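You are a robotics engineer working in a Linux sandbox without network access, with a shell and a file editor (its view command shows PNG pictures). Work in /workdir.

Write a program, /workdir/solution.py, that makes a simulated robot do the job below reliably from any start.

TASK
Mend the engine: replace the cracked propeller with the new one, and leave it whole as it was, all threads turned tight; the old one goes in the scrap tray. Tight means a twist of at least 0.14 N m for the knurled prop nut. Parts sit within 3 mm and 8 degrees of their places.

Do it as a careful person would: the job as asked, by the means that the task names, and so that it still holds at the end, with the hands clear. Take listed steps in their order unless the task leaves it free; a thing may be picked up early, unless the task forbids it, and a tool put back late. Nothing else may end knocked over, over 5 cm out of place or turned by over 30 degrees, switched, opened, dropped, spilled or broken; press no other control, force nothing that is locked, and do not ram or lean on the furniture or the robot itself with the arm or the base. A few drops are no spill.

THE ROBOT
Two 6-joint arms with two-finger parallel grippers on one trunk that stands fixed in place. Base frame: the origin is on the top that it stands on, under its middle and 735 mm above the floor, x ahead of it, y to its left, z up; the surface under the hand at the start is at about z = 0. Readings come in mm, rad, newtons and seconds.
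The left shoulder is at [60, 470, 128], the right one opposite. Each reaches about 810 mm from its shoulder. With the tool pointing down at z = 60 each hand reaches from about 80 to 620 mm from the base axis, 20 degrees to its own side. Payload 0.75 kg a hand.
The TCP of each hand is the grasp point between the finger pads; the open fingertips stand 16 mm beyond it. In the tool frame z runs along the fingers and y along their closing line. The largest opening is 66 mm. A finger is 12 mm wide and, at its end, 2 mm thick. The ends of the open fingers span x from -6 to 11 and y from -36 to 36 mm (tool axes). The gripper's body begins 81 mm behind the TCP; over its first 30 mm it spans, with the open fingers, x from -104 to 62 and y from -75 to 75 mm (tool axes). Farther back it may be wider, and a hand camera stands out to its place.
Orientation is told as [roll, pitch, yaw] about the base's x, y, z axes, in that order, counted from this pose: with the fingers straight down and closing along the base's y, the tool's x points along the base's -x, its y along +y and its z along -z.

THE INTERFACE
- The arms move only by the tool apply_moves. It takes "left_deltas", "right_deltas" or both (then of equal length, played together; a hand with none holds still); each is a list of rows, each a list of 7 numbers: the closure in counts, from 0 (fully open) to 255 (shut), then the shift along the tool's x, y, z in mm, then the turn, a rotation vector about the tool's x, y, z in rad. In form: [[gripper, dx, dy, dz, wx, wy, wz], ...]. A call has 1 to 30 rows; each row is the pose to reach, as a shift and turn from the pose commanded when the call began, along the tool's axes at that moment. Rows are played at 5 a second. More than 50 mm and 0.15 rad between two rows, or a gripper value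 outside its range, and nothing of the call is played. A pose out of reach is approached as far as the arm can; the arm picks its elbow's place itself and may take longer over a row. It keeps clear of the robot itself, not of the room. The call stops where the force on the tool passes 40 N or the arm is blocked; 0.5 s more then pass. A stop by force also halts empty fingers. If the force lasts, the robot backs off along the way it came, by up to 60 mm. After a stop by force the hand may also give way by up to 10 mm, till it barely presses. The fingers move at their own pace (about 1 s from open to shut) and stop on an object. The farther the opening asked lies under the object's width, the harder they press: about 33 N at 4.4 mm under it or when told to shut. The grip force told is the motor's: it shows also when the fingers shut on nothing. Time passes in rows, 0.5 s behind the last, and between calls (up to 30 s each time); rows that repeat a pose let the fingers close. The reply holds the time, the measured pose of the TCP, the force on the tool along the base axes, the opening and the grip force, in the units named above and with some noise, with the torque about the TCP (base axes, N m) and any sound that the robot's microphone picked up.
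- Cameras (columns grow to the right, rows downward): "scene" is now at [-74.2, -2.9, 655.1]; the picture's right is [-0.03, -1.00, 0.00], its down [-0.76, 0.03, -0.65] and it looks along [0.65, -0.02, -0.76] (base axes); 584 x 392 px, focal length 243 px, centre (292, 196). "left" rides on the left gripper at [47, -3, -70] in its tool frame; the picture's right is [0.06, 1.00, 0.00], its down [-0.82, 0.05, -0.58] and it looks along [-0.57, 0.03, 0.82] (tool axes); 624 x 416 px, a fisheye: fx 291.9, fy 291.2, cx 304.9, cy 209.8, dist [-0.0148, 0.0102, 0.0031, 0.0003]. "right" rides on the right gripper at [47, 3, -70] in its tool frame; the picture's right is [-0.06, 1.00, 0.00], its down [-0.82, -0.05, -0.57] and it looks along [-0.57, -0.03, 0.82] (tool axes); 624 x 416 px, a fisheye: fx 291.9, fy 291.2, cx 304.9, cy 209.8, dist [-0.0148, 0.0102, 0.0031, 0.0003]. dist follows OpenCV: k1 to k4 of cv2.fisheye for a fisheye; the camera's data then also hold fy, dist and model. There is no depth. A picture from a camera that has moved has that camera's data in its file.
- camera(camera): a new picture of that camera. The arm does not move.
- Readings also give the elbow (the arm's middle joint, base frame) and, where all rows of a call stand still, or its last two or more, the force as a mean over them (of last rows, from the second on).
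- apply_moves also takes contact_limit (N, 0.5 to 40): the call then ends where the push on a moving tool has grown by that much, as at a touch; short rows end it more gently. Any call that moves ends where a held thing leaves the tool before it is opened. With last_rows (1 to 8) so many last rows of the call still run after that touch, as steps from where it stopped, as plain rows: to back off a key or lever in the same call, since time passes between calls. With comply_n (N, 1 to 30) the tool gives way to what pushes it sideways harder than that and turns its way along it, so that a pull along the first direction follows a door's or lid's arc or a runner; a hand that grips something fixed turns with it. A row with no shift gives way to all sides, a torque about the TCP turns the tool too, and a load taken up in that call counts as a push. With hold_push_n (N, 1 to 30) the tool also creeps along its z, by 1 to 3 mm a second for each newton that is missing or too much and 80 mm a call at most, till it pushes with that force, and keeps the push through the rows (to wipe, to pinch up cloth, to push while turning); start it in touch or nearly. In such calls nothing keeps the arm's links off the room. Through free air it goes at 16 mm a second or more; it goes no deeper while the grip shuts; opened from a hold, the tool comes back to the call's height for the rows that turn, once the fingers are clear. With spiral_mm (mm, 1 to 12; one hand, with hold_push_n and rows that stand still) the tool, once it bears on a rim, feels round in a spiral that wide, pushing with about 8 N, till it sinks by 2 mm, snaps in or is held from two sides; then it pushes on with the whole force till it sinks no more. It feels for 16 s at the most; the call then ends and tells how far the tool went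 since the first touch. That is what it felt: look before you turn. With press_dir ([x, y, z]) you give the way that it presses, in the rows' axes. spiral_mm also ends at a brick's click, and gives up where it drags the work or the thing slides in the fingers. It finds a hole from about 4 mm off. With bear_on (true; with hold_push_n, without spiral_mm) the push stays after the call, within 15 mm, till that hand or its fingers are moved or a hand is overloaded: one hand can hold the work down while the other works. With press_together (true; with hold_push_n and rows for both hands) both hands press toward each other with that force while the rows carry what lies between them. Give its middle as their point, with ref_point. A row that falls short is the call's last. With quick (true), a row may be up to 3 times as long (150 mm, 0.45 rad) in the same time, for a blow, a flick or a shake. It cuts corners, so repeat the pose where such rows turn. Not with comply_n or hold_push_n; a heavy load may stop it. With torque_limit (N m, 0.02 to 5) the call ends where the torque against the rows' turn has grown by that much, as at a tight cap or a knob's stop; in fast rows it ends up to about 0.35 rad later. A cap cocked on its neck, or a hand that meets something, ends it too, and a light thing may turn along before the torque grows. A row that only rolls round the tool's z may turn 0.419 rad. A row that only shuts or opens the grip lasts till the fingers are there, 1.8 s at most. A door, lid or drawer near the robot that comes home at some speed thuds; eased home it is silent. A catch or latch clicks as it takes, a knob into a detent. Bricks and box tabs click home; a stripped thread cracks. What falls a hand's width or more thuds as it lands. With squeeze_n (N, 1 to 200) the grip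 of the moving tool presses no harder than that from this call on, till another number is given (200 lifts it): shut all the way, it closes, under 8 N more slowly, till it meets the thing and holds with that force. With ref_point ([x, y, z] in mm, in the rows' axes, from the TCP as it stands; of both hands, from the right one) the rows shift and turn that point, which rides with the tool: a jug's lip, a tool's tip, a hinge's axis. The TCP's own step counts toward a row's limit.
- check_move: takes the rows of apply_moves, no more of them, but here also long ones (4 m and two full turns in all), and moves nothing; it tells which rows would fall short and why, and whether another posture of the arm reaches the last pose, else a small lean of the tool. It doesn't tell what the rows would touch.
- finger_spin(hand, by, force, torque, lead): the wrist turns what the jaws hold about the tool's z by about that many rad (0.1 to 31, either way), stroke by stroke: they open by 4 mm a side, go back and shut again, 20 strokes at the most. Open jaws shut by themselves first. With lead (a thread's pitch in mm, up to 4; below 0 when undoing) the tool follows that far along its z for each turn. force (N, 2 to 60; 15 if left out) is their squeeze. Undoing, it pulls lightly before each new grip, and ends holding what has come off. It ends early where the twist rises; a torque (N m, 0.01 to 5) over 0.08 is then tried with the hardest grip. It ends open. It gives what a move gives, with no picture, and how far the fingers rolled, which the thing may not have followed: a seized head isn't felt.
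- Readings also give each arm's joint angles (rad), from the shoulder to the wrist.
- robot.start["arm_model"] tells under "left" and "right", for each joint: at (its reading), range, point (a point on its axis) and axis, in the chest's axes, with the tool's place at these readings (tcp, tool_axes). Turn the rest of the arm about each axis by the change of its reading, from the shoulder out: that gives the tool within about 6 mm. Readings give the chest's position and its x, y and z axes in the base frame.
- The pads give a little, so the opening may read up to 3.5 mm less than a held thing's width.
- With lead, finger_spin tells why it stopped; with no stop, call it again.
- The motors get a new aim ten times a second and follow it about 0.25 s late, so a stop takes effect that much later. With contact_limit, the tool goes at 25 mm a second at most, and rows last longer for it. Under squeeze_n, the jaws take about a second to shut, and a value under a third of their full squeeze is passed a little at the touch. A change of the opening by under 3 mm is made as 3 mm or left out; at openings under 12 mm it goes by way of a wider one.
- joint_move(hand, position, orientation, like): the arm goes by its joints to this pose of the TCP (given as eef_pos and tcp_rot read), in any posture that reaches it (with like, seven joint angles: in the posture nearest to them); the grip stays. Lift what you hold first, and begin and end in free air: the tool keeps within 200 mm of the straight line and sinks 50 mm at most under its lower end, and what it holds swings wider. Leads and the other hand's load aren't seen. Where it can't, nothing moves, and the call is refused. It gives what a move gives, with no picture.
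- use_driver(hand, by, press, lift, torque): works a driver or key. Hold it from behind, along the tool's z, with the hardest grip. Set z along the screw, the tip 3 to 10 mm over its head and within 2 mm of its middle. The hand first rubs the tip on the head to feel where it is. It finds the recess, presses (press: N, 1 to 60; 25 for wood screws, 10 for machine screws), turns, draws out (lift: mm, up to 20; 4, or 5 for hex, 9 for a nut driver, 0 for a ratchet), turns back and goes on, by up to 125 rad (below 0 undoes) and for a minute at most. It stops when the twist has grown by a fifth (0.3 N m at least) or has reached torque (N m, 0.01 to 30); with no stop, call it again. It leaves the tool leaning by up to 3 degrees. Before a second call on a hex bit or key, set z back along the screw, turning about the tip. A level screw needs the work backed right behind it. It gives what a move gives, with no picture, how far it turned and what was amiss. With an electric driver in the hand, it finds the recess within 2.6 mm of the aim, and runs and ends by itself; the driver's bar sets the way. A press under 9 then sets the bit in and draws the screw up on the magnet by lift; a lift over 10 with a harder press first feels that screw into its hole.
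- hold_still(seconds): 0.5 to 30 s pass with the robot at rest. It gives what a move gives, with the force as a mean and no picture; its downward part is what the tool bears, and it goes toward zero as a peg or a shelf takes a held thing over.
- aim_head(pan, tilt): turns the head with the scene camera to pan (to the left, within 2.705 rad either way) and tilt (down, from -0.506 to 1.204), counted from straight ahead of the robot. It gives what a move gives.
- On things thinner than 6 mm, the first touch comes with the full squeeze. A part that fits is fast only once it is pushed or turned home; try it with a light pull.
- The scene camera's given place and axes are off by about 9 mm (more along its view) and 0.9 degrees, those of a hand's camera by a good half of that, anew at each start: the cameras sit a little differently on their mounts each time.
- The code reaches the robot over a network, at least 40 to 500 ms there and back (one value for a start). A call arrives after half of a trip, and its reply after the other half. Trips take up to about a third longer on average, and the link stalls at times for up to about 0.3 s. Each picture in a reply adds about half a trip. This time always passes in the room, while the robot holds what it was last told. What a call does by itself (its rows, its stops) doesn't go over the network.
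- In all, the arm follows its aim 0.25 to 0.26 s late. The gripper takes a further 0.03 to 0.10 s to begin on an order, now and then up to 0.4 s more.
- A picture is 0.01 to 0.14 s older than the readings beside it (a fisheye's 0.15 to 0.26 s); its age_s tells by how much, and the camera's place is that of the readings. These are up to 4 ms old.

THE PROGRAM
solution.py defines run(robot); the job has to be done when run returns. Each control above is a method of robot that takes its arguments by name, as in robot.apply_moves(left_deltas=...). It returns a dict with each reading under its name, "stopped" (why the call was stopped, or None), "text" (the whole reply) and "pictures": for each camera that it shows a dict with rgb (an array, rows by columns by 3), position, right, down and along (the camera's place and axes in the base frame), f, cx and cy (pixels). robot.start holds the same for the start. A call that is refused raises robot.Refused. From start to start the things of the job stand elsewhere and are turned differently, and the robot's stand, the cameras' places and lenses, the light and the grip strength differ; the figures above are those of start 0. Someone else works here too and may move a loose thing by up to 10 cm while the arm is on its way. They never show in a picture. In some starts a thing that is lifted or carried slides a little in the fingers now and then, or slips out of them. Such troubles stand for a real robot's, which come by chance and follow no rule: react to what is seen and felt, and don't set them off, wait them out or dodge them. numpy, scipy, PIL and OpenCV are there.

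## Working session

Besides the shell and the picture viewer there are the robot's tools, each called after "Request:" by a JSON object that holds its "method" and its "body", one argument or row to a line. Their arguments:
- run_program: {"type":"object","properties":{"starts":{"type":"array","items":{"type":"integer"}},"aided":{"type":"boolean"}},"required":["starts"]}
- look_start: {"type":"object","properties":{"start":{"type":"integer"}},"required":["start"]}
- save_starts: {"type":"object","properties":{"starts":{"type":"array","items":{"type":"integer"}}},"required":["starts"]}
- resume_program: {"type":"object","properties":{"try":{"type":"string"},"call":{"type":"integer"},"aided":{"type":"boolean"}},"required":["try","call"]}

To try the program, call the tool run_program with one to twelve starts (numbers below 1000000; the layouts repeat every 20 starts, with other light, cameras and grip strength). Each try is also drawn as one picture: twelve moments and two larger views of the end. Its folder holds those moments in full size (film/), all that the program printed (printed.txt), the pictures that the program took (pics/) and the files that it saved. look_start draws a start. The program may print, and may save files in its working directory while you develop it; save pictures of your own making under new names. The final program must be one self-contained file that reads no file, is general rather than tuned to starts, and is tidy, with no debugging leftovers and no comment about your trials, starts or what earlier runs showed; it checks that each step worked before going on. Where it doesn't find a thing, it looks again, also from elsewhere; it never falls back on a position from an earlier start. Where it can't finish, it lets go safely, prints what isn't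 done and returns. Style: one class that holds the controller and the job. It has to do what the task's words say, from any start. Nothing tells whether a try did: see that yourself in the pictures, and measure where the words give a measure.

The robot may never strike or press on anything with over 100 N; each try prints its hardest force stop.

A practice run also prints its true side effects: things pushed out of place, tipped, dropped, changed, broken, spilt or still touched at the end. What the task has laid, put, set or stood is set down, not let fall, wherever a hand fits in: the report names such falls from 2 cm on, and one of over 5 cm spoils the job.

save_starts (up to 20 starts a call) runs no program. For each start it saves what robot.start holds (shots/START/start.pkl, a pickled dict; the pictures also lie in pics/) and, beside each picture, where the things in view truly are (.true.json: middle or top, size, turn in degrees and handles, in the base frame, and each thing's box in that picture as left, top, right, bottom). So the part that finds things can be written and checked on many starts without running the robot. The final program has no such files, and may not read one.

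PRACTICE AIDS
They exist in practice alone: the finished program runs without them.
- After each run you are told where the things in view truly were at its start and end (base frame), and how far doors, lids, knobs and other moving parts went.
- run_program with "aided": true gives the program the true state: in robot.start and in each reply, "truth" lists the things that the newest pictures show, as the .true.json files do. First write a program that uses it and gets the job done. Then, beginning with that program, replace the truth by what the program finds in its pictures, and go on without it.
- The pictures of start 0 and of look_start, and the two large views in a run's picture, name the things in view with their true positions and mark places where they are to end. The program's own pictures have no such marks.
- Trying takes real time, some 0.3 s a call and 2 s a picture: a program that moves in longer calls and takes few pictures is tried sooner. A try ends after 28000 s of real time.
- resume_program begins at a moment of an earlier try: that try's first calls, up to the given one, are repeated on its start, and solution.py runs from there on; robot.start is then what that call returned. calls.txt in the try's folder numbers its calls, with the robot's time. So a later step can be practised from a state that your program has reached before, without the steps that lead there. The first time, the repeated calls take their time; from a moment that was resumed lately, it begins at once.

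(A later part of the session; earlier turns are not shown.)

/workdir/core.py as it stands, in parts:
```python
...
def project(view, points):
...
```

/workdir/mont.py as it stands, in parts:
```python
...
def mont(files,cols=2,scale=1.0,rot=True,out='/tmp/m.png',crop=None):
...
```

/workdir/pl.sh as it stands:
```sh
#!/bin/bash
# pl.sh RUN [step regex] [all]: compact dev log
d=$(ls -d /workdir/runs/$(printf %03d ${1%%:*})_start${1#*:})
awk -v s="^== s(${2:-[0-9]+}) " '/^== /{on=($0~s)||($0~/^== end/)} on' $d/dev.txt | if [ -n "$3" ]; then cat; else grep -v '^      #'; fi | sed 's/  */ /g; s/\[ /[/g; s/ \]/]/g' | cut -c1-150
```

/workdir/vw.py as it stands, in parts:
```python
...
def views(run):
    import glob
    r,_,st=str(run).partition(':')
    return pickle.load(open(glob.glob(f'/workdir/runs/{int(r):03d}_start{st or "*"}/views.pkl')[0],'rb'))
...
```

```bash
cd /workdir && cat > t40.py <<'X'
from vw import *
ims=[]
for run,i,c in (('52:239',6,(21,-227,22)),('52:239',7,(21,-227,22)),('52:239',8,(21,-227,38)),('52:239',13,(-41,-1,136)),('51:239',26,(0,-240,22)),('51:236',51,(0,-240,22)),('51:236',52,(0,-240,41)),('52:239',4,(87,-185,23))):
    v=views(run)[i]; p=project(v,np.array(c,float)); h=int(np.clip(17*292/np.linalg.norm(v.pose[0]-c),25,80))
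    im=cv2.getRectSubPix(v.rgb,(2*h,2*h),tuple(map(float,p)))[::-1,::-1,::-1]
    im=cv2.resize(np.uint8(255*(np.ascontiguousarray(im)/255.)**0.7),(340,340),interpolation=cv2.INTER_CUBIC); cv2.putText(im,'%s/%d'%(run,i),(3,16),0,0.6,(0,255,255),2); ims.append(im)
mont(ims,4)
X
python3 t40.py; ./pl.sh 52:239 '7' all | grep -v 'stops so far' | awk '/FEEL/{c++} c' | cut -c1-110 | head -16; ./pl.sh 51:238 '7' all | grep -v 'stops so far' | tail -22 | cut -c1-110; ./pl.sh 52:239 8 all | grep -E 'TRUE.*nut' | head -5
```

```text
 FEEL
 TRUE #640 knurled prop nut [-41. -1. 135. 67. 179.]
 #640 r [-41.2 -2. 135.8] cz13 Fz 3.5 Tz -0.08 op 21.1 
 #641 r [-41.1 -1.9 134.1] cz13 Fz 2.7 Tz -0.04 op 21.1 
 TRUE #642 knurled prop nut [-42. 0. 131. 67. 180.]
 #642 r [-41.7 -1.2 131.1] cz14 Fz 2.0 Tz 0.01 op 21.1 
 lower True [-41.7 -1.2 131.1] goal [-41.3 -1.1 131.] drag 3.4
 view12 #643 r sure True sur [0.1 -0.2 0.] tool [-41.7 -1.3 150.]
 held [0.1 -0. 18.8] world [-41.6 -1.5 131.2] y0.4 tilt [-0.2 -0.3] 
 see engine True [-41.5 -1.2 12.] y0.8 
 TRUE #644 knurled prop nut [-41. -1. 126. 68. 180.]
 #644 r [-41.5 -3.2 152.3] cz11 Fz -3.2 Tz 0.01 op 34.2 
 #645 r [-41.4 -2.4 160.6] cz8 Fz -4.4 Tz 0.02 op 34.2 
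 #646 r [-41.9 -3.5 164.7] cz9 Fz -4.2 Tz 0.03 op 34.2 
 #647 r [-42. -3.1 172.7] cz6 Fz -4.4 Tz 0.01 op 34.2 
 view13 #648 r sure True sur [-0. 0.5 -0.2] tool [-42. -2.5 172.5]
 TRUE #562 knurled prop nut [-40. -1. 140. -21. 2.]
 #562 r [-40.3 -1.9 140.7] cz12 Fz 3.3 Tz 0.04 op 21.1 
 #563 r [-39.9 -1.5 139.8] cz11 Fz 3.7 Tz -0.02 op 21.1 
 TRUE #564 knurled prop nut [-40. -1. 136. -21. 3.]
 #564 r [-40.4 -2.2 136.7] cz12 Fz 2.5 Tz -0.01 op 21.1 
 TRUE #565 knurled prop nut [-40. -1. 134. -21. 0.]
 #565 r [-40.5 -1.9 134.4] cz12 Fz 0.9 Tz 0.02 op 21.1 
 #566 r [-40.6 -1.6 134.5] cz10 Fz 3.2 Tz 0.0 op 21.1 
 #567 r [-40.5 -1.6 134.4] cz8 Fz 4.7 Tz 0.01 op 21.1 
 #568 r [-40.5 -1.5 134.4] cz6 Fz 7.9 Tz 0.02 op 21.1 
 lower False [-40.5 -1.5 134.4] goal [-40.3 -1.6 131.] drag 3.3
 view55 #569 r sure True sur [-0. -0.1 -0.3] tool [-40.7 -0.8 152.2]
 held [0.3 0.1 18.1] world [-40.5 -1.7 134.1] y0.0 tilt [-0.5 0.9] 
 see engine True [-40.4 -1.7 12.] y0.2 
 #570 r [-40.4 -1.7 134.2] cz8 Fz -3.8 Tz 0.02 op 21.1 
 #571 r [-39.9 -0.1 152.9] cz7 Fz 1.9 Tz 0.02 op 34.1 
 #572 r [-41.4 -1.3 158.1] cz7 Fz -5.7 Tz 0.0 op 34.1 
 #573 r [-41. -0.9 166.6] cz4 Fz -5.0 Tz -0.03 op 34.1 
 #574 r [-41. -0.8 175.] cz0 Fz -5.7 Tz 0.0 op 34.1 
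 view56 #575 r sure True sur [-0.1 0.1 0.2] tool [-41.1 -0.7 175.2]
 see prop nut True [-40.5 -1.8 133.4] y0.1 | stand [-40.2 -1.5 12.] y0.1
== end #799 t1057 real 1365
 TRUE #660 knurled prop nut [-42. 0. 126. -45. 180.]
 TRUE #665 knurled prop nut [-42. 0. 126. 90. 180.]
 TRUE #674 knurled prop nut [-42. 0. 126. 226. 179.]
 TRUE #679 knurled prop nut [-42. 0. 126. 0. 179.]
 TRUE #684 knurled prop nut [-42. 0. 127. 135. 179.]
```

View /tmp/m.png

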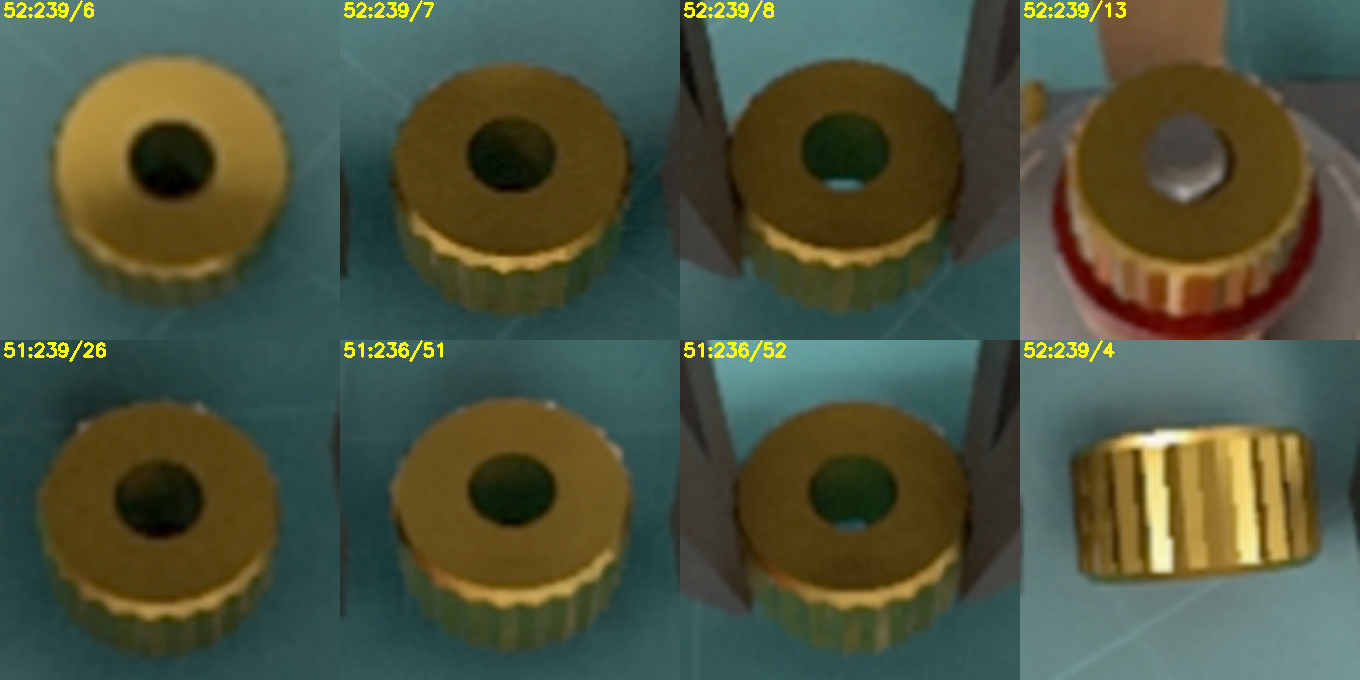

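```bash
cd /workdir && wc -l core.py && sed -n 1,420p core.py
```

```text
1668 core.py
"""Replace the cracked propeller of a model engine with a two-armed robot.

All work is planned in the frame of the teal board (origin under its middle, mm).
The outline and grid of its mat give the true pose of a hand camera in every
picture, and the finger outlines give the place of that camera on the hand.
"""
from contextlib import contextmanager
from itertools import product
from types import SimpleNamespace as Record

import cv2
import numpy as np
from scipy.spatial.transform import Rotation

JOINTS = [0, 1, 3, 4, 5, 6]
DOWN = np.diag([-1.0, 1.0, -1.0])
UP = np.array([0.0, 0.0, 1.0])
WIDEST = 66.0
TIP = 16.0

MAT_Z = 12.0
MAT_HALF = np.array([147.0, 347.0])
MAT_GRID = (np.arange(-120, 131, 50) * 294 / 300, np.arange(-325, 326, 50) * 694 / 700)
EDGE_BLEED_PX = 0.35
WARM_WHITE = np.array([1.055, 1.0, 0.9])

# Three outline edges of a finger, two points each: tool x, distance behind the pad, tool z.
FINGER_EDGES = np.array([[[-2.96, 0.15, 12.0], [-19.69, 4.91, -33.0]],
                         [[1.5, -0.05, 16.0], [7.0, -0.05, 16.0]],
                         [[8.19, 2.30, 15.0], [13.31, 12.75, -10.0]]])

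# Sections of a blade: radius, half its width, how far its edges lie above and below its middle.
BLADE = [(13, 5.2, 2.6), (25, 7.6, 4.0), (40, 9.6, 3.5), (55, 10.8, 3.2), (70, 10.4, 2.5), (85, 9.2, 1.9),
         (100, 7.0, 1.1), (108, 5.4, 0.8), (114, 1.2, 0.0)]


# Heights above the table.
SHAFT_TOP = 142.0
NUT_HOME = 126.0
PLATE_TOP = 23.0
TRAY_FLOOR = 16.0
PEG_Z = 20.0
TRANSIT_Z = 200.0

NUT_RADIUS = 11.0
LEAN = 0.52          # rad by which a hand leans where it cannot work upright
FLAT = np.pi / 4     # rad from one flat of the nut's knurl to the next
STROKE = 5 * FLAT    # whole flats, so that the fingers come back onto flats
TIGHT = 0.23         # N m beyond the wrist's friction; the job asks for 0.14


class Setback(Exception):
    """A trouble after which the step can be tried again."""


class Failed(Exception):
    """A trouble that ends the job."""


# ---------------------------------------------------------------- geometry

def turn(vector):
    return Rotation.from_rotvec(vector).as_matrix()


def turn_vector(matrix):
    return Rotation.from_matrix(matrix).as_rotvec()


def unit(v):
    return v / np.linalg.norm(v, axis=-1, keepdims=True)


def upright(yaw):
    """Tool axes with the fingers straight down."""
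    return turn(UP * yaw) @ DOWN


def leaning(yaw, lean):
    """Tool axes that close across blades at this yaw, and lean along them."""
    return turn(UP * yaw) @ turn([lean, 0, 0]) @ upright(np.pi / 2)


def yaw_of(pose):
    """The heading of a part that looks alike after half a turn."""
    return np.arctan(pose[1][1, 0] / (pose[1][0, 0] + 1e-9))


def nearest_rotation(matrix):
    u, _, vt = np.linalg.svd(matrix)
    return u @ vt


def nudged(pose, twist):
    return pose[0] + twist[:3], turn(twist[3:6]) @ pose[1]


def twist_between(a, b):
    return np.r_[b[0] - a[0], turn_vector(b[1] @ a[1].T)]


def compose(a, b):
    return a[0] + a[1] @ b[0], a[1] @ b[1]


def inverse(a):
    return -a[1].T @ a[0], a[1].T


def yaw_between(a, b):
    return (yaw_of(b) - yaw_of(a) + np.pi / 2) % np.pi - np.pi / 2


def moved(a, b):
    """Whether two poses of a part differ by more than a hand can make up for on its way down."""
    return np.linalg.norm((a[0] - b[0])[:2]) > 4 or abs(yaw_between(a, b)) > 0.15


def turned(pose, yaw):
    return pose[0], turn(UP * yaw) @ pose[1]


def lies_within(pose, other, half_x, half_y):
    return bool(other) and (np.abs(compose(inverse(other), pose)[0][:2]) < (half_x, half_y)).all()


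def robust_fit(residuals, x, prior_cov, scale, rounds=5):
    """Gauss-Newton with Cauchy weights and a zero-mean prior; gives x, its covariance, residuals."""
    x = np.array(x, float)
    steps = np.sqrt(np.diag(prior_cov)) * 1e-3
    prior = np.linalg.inv(prior_cov)
    for _ in range(rounds):
        r = residuals(x)
        jac = np.stack([(residuals(x + s) - r) / s.max() for s in np.diag(steps)], 1)
        weight = 1 / (scale ** 2 + r ** 2)
        cov = np.linalg.inv(jac.T @ (jac * weight[:, None]) + prior)
        x -= cov @ (jac.T @ (weight * r) + prior @ x)
    return x, cov, residuals(x)


def arm_geometry(model, chest):
    return Record(at=np.array(model["at"])[JOINTS], points=np.array(model["point"])[JOINTS] + chest,
                  axes=unit(np.array(model["axis"])[JOINTS]), range=np.array(model["range"])[JOINTS],
                  tool=(np.array(model["tcp"]) + chest, nearest_rotation(np.array(model["tool_axes"]).T)))


def forward(arm, q):
    """Tool pose, Jacobian and joint places at the joint angles q."""
    link, axes, points = (np.zeros(3), np.eye(3)), [], []
    for axis, point, angle in zip(arm.axes, arm.points, q - arm.at):
        axes.append(link[1] @ axis)
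        points.append(link[1] @ point + link[0])
        rot = turn(axis * angle)
        link = compose(link, (point - rot @ point, rot))
    tool = compose(link, arm.tool)
    axes, points = np.array(axes), np.array(points)
    return tool, np.vstack([np.cross(axes, tool[0] - points).T, axes.T]), points


def joints_for(arm, pose, q):
    q = np.array(q, float)
    scale = np.array([1, 1, 1, 200, 200, 200.0])
    for _ in range(40):
        tool, jac, _ = forward(arm, q)
        jac = jac * scale[:, None]
        step = np.linalg.solve(jac.T @ jac + 25 * np.eye(6), jac.T @ (twist_between(tool, pose) * scale))
        q += step * min(1, 0.25 / (np.abs(step).max() + 1e-12))
        q[2] = max(q[2], arm.range[2, 0])
        if np.abs(step).max() < 1e-4:
            break
    return q


# ---------------------------------------------------------------- cameras

def white_balance(rgb):
    """Gains that take a camera's colour cast away, judged by the pale things in its picture."""
    pixels = cv2.blur(np.ascontiguousarray(rgb), (5, 5)).reshape(-1, 3).astype(float)
    low, high = pixels.min(1), pixels.max(1)
    pale = pixels[(low > 0.72 * high) & (low > 90) & (high < 245)]
    return np.clip(WARM_WHITE / np.median(pale / pale[:, 1:2], 0), 0.8, 1.25) if len(pale) > 2000 else np.ones(3)


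def view_of(picture, gains):
    axes = nearest_rotation(np.array([picture["right"], picture["down"], picture["along"]]).T)
    return Record(rgb=np.ascontiguousarray(np.clip(picture["rgb"] * gains + 0.5, 0, 255), np.uint8),
                  pose=(np.array(picture["position"], float), axes),
                  focal=np.array([picture["f"], picture.get("fy", picture["f"])]),
                  centre=np.array([picture["cx"], picture["cy"]]), dist=picture.get("dist"), fingers=(), hidden=None)


def placed(view, pose):
    return Record(**{**vars(view), "pose": pose})


def lens_gain(view, angle):
    a2 = angle * angle
    k = view.dist
    return 1 + a2 * (k[0] + a2 * (k[1] + a2 * (k[2] + a2 * k[3])))


def project(view, points):
    q = (np.asarray(points, float) - view.pose[0]) @ view.pose[1]
    if view.dist is None:
        return view.centre + view.focal * q[..., :2] / q[..., 2:]
    r = np.hypot(q[..., 0], q[..., 1]) + 1e-9
    angle = np.arctan2(r, q[..., 2])
    return view.centre + view.focal * q[..., :2] * (angle * lens_gain(view, angle) / r)[..., None]


def camera_rays(view, pixels):
    m = (np.asarray(pixels, float) - view.centre) / view.focal
    if view.dist is None:
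        return unit(np.concatenate([m, np.ones_like(m[..., :1])], -1))
    bent = np.linalg.norm(m, axis=-1, keepdims=True) + 1e-9
    angle = bent
    for _ in range(5):
        angle = bent / lens_gain(view, angle)
    return np.concatenate([m * np.sin(angle) / bent, np.cos(angle)], -1)


def on_level(view, pixels, z):
    rays = camera_rays(view, pixels) @ view.pose[1].T
    return view.pose[0] + rays * ((z - view.pose[0][2]) / np.minimum(rays[..., 2], -1e-3))[..., None]


def sample(image, pixels):
    flat = pixels.reshape(len(pixels), -1, 2).astype(np.float32)
    values = cv2.remap(image, flat[..., 0], flat[..., 1], cv2.INTER_LINEAR)
    return values.reshape(pixels.shape[:-1] + image.shape[2:])


def colours(view):
    """Masks of the colours that matter, judged by ratios so that brightness does not count."""
    if not hasattr(view, "masks"):
        r, g, b = np.moveaxis(cv2.GaussianBlur(view.rgb, (0, 0), 1.0).astype(np.float32) + 4, 2, 0)
        view.masks = Record(teal=(g > 1.12 * r) & (g > 0.72 * b) & (b > 0.6 * g) & (g > 22),
                            wood=(r > 1.08 * g) & (r < 1.9 * g) & (g > 1.05 * b) & (r > 60),
                            red=(r > 2.2 * g) & (r > 2.0 * b) & (r > 45))
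    return view.masks


def morph(mask, operation, size):
    return cv2.morphologyEx(mask.astype(np.uint8), operation, np.ones((size, size), np.uint8)) > 0


def step_place(slope, offsets, peak):
    """Sub-sample place of a step from the top half of the slope's peak."""
    near = np.abs(np.arange(len(slope)) - peak) <= 6
    weight = (np.clip(slope - 0.5 * slope[peak], 0, None) + 1e-6) * near
    return weight @ offsets / weight.sum()


# ---------------------------------------------------------------- the mat as a calibration target

def line_errors(view, pose, rays, lines):
    """Pixel distances of rays from mat lines, each given as (axis, coordinate)."""
    world = rays @ pose[1].T
    axis = lines[:, 0].astype(int)
    across, drop = lines[:, 1] - pose[0][axis], pose[0][2] - MAT_Z
    return view.focal[0] * (world[np.arange(len(axis)), axis] * drop + world[:, 2] * across) / np.hypot(across, drop)


def mat_rim(view):
    """Pixels where the mat meets the table: next to wood, and on the convex hull of the large teal patches."""
    masks = colours(view)
    _, labels, stats, _ = cv2.connectedComponentsWithStats(np.uint8(morph(masks.teal, cv2.MORPH_OPEN, 5)))
    teal = (labels > 0) & (stats[labels, cv2.CC_STAT_AREA] > 600)
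    rows, columns = np.nonzero(teal & ~morph(teal, cv2.MORPH_ERODE, 3))
    pixels = np.c_[columns, rows].astype(float)
    if len(pixels) < 50:
        return pixels
    points = np.float32(on_level(view, pixels, MAT_Z)[:, :2])
    hull = cv2.convexHull(points)
    outermost = np.array([cv2.pointPolygonTest(hull, tuple(point), True) < 5 for point in points])
    return pixels[outermost & morph(masks.wood, cv2.MORPH_DILATE, 7)[rows, columns]]


def outline_fit(view, pose_of, cov):
    """Pull the camera onto the mat's outline from some centimetres off."""
    pixels = mat_rim(placed(view, pose_of(np.zeros(6))))[::2]
    rays = camera_rays(view, pixels)
    sides = np.array([(axis, sign * MAT_HALF[axis]) for axis in (0, 1) for sign in (1, -1)])
    x = np.zeros(len(cov))
    for gate, scale in ((90, 40), (55, 20), (30, 8), (18, 4), (8, 2), (5, 1.5)):
        pose = pose_of(x)
        points = on_level(placed(view, pose), pixels, MAT_Z)
        gaps = np.abs(points[:, [0, 0, 1, 1]] - sides[:, 1])
        stretch = np.maximum(1, ((points - pose[0]) ** 2).sum(1) / (350 * pose[0][2]))
        near = (gaps.min(1) < gate * stretch) & (np.abs(points[:, :2]) < MAT_HALF + 2 * gate).all(1)
        lines = sides[gaps.argmin(1)][near]
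        x, _, _ = robust_fit(lambda x: line_errors(view, pose_of(x), rays[near], lines), x, cov / 4, scale, 3)
    return x


def mat_strips(view, image, pieces, half_width, half_length):
    across = np.linspace(-half_width, half_width, 41)
    along = np.linspace(-half_length, half_length, 25)
    a, b = np.broadcast_arrays(pieces[:, 1, None, None] + across[:, None], pieces[:, 2, None, None] + along)
    first = pieces[:, 0, None, None] == 0
    points = np.stack([np.where(first, a, b), np.where(first, b, a), np.full_like(a, MAT_Z)], -1)
    return sample(image, project(view, points)), across, along


def mat_marks(view, reach):
    """Measure the grid lines and the outline near where they are expected; gives rays and lines."""
    masks = colours(view)
    if not hasattr(view, "mat_layers"):
        rgb = view.rgb.astype(np.float32)
        grey = np.log(rgb @ np.float32([0.35, 0.45, 0.2]) + 8)
        ridge = cv2.GaussianBlur(grey, (0, 0), 0.9) - cv2.GaussianBlur(grey, (0, 0), 2.5)
        view.mat_layers = np.dstack([ridge, morph(masks.teal, cv2.MORPH_ERODE, 7), rgb[..., 0],
                                     masks.wood * 1.0 - masks.teal]).astype(np.float32)
    found = []
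    pieces = np.array([(axis, at, mid) for axis in (0, 1) for at in MAT_GRID[axis]
                       for mid in (MAT_GRID[1 - axis][1:] + MAT_GRID[1 - axis][:-1]) / 2])
    strips, across, along = mat_strips(view, view.mat_layers, pieces, reach, 22)
    for (axis, at, mid), strip in zip(pieces, strips):
        clear = strip[..., 1].min(0) > 0.99
        if clear.sum() < 10:
            continue
        profile = strip[:, clear, 0].mean(1)
        k = profile.argmax()
        if 2 <= k < len(across) - 2 and profile[k] > 0.003:
            shift = (profile[k - 2] - profile[k + 2]) / (profile[k - 2] - 2 * profile[k] + profile[k + 2] - 1e-9)
            found.append((axis, at, mid + along[clear].mean(), across[k] + shift * (across[1] - across[0])))
    pieces = np.array([(axis, sign * MAT_HALF[axis], mid) for axis in (0, 1) for sign in (1, -1)
                       for mid in np.arange(22 - MAT_HALF[1 - axis], MAT_HALF[1 - axis] - 20, 25)])
    strips, across, _ = mat_strips(view, view.mat_layers, pieces, reach + 3, 12)
    for (axis, at, mid), strip in zip(pieces, strips):
        profile = strip.mean(1)[::int(np.sign(at))]
        slope = np.gradient(profile[:, 2])
        k = slope.argmax()
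        if profile[:3, 3].mean() < -0.95 and profile[-3:, 3].mean() > 0.9 and 3 <= k < len(across) - 3:
            drop = view.pose[0][2] - MAT_Z
            side, far = at - view.pose[0][int(axis)], mid - view.pose[0][1 - int(axis)]
            mm_per_px = np.sqrt(side ** 2 + far ** 2 + drop ** 2) * np.hypot(side, drop) / drop / view.focal[0]
            found.append((axis, at, mid, np.sign(at) * (step_place(slope, across, k) + EDGE_BLEED_PX * mm_per_px)))
    axis, at, mid, off = np.array(found).reshape(-1, 4).T
    points = np.c_[np.where(axis == 0, at + off, mid), np.where(axis == 0, mid, at + off), np.full_like(at, MAT_Z)]
    return unit((points - view.pose[0]) @ view.pose[1]), np.c_[axis, at]


def mat_fit(view, pose_of, cov, x, anchor):
    """Refine the camera on grid and outline; gives x, its covariance and how well it is supported.

    With anchor, the outline has to agree along both axes, since the grid alone also fits a whole cell off.
    """
    for reach in (8, 5, 3.5):
        rays, lines = mat_marks(placed(view, pose_of(x)), reach)
        x, fitted, errors = robust_fit(lambda x: line_errors(view, pose_of(x), rays, lines), x, cov, reach / 10)
    good = np.abs(errors) < 0.4
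    met = [lines[good & (lines[:, 0] == axis), 1] for axis in (0, 1)]
    spread = all(len(np.unique(places)) >= 2 for places in met)
    anchored = all((np.abs(places) == half).sum() >= 3 for places, half in zip(met, MAT_HALF))
    return x, fitted, good.sum() if spread and good.sum() > 0.6 * len(good) and (anchored or not anchor) else 0


# ---------------------------------------------------------------- the fingers as a calibration target

def finger_lines(opening):
    for side in (1, -1):
        for number, edge in enumerate(FINGER_EDGES):
            a, b = (edge + [0, opening / 2, 0]) * [1, side, 1]
            yield a, b, np.array([1.0, 0, 0] if number == 2 else [0, -side, 0]), 5 if number == 1 else 14


def finger_marks(view, opening, reach):
    """Rays to the finger outlines near where they are expected, with the ends of each one's edge."""
    image = cv2.GaussianBlur(view.rgb.astype(np.float32), (0, 0), 0.7)
    offsets = np.arange(-reach - 3, reach + 3.01, 0.5)
    found = []
    for a, b, outward, count in finger_lines(opening):
        points = np.linspace(a, b, count)
        pixels = project(view, points)
        along = unit(project(view, points + (b - a) * 0.01) - pixels)
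        normal = along[:, ::-1] * [1, -1]
        normal *= np.sign(((project(view, points + outward) - pixels) * normal).sum())
        grid = (pixels[:, None, None] + offsets[:, None, None] * normal[:, None, None]
                + np.arange(-2, 3)[:, None] * along[:, None, None])
        for pixel, way, profile in zip(pixels, normal, sample(image, grid).mean(2).max(2)):
            slope = np.gradient(profile)
            k = 6 + (slope / (profile + 10))[6:-6].argmax()
            if slope[k] > 2.5 and profile[k - 6] < 85:
                k += slope[k - 2:k + 3].argmax() - 2
                found.append(np.r_[camera_rays(view, pixel + way * step_place(slope, offsets, k)), a, b])
    return np.array(found).reshape(-1, 9)


def finger_planes(mount, opening):
    """For each finger the outward normals, in camera axes, of the planes through its outline edges."""
    normals = []
    for a, b, outward, _ in finger_lines(opening):
        normal = unit(np.cross(a - mount[0], b - mount[0]))
        normals.append(normal * np.sign(normal @ outward) @ mount[1])
    return np.reshape(normals, (2, 3, 3))


def mount_fit(views, nominal):
    """The camera's true pose in the tool frame from (view, opening) pairs, and its support."""
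    cov = np.diag(np.r_[[4.5] * 3, [0.007] * 3] ** 2)

    def errors(x, marks):
        place, axes = nudged(nominal, x)
        normals = unit(np.cross(marks[:, 3:6] - place, marks[:, 6:] - place))
        return views[0][0].focal[0] * ((marks[:, :3] @ axes.T) * normals).sum(1)

    best = (nominal, 0)
    for shift in [np.zeros(3), *(8 * np.eye(3)), *(-8 * np.eye(3))]:
        x = np.r_[shift, np.zeros(3)]
        for reach in (28, 14, 7, 4, 3):
            marks = np.vstack([finger_marks(placed(view, nudged(nominal, x)), opening, reach)
                               for view, opening in views])
            x, _, left_over = robust_fit(lambda x: errors(x, marks), x, cov, reach / 8)
        support = (np.abs(left_over) < 0.4).sum() / (66 * len(views))
        if support > best[1]:
            best = (nudged(nominal, x), support)
        if support > 0.7:
            break
    return best
```

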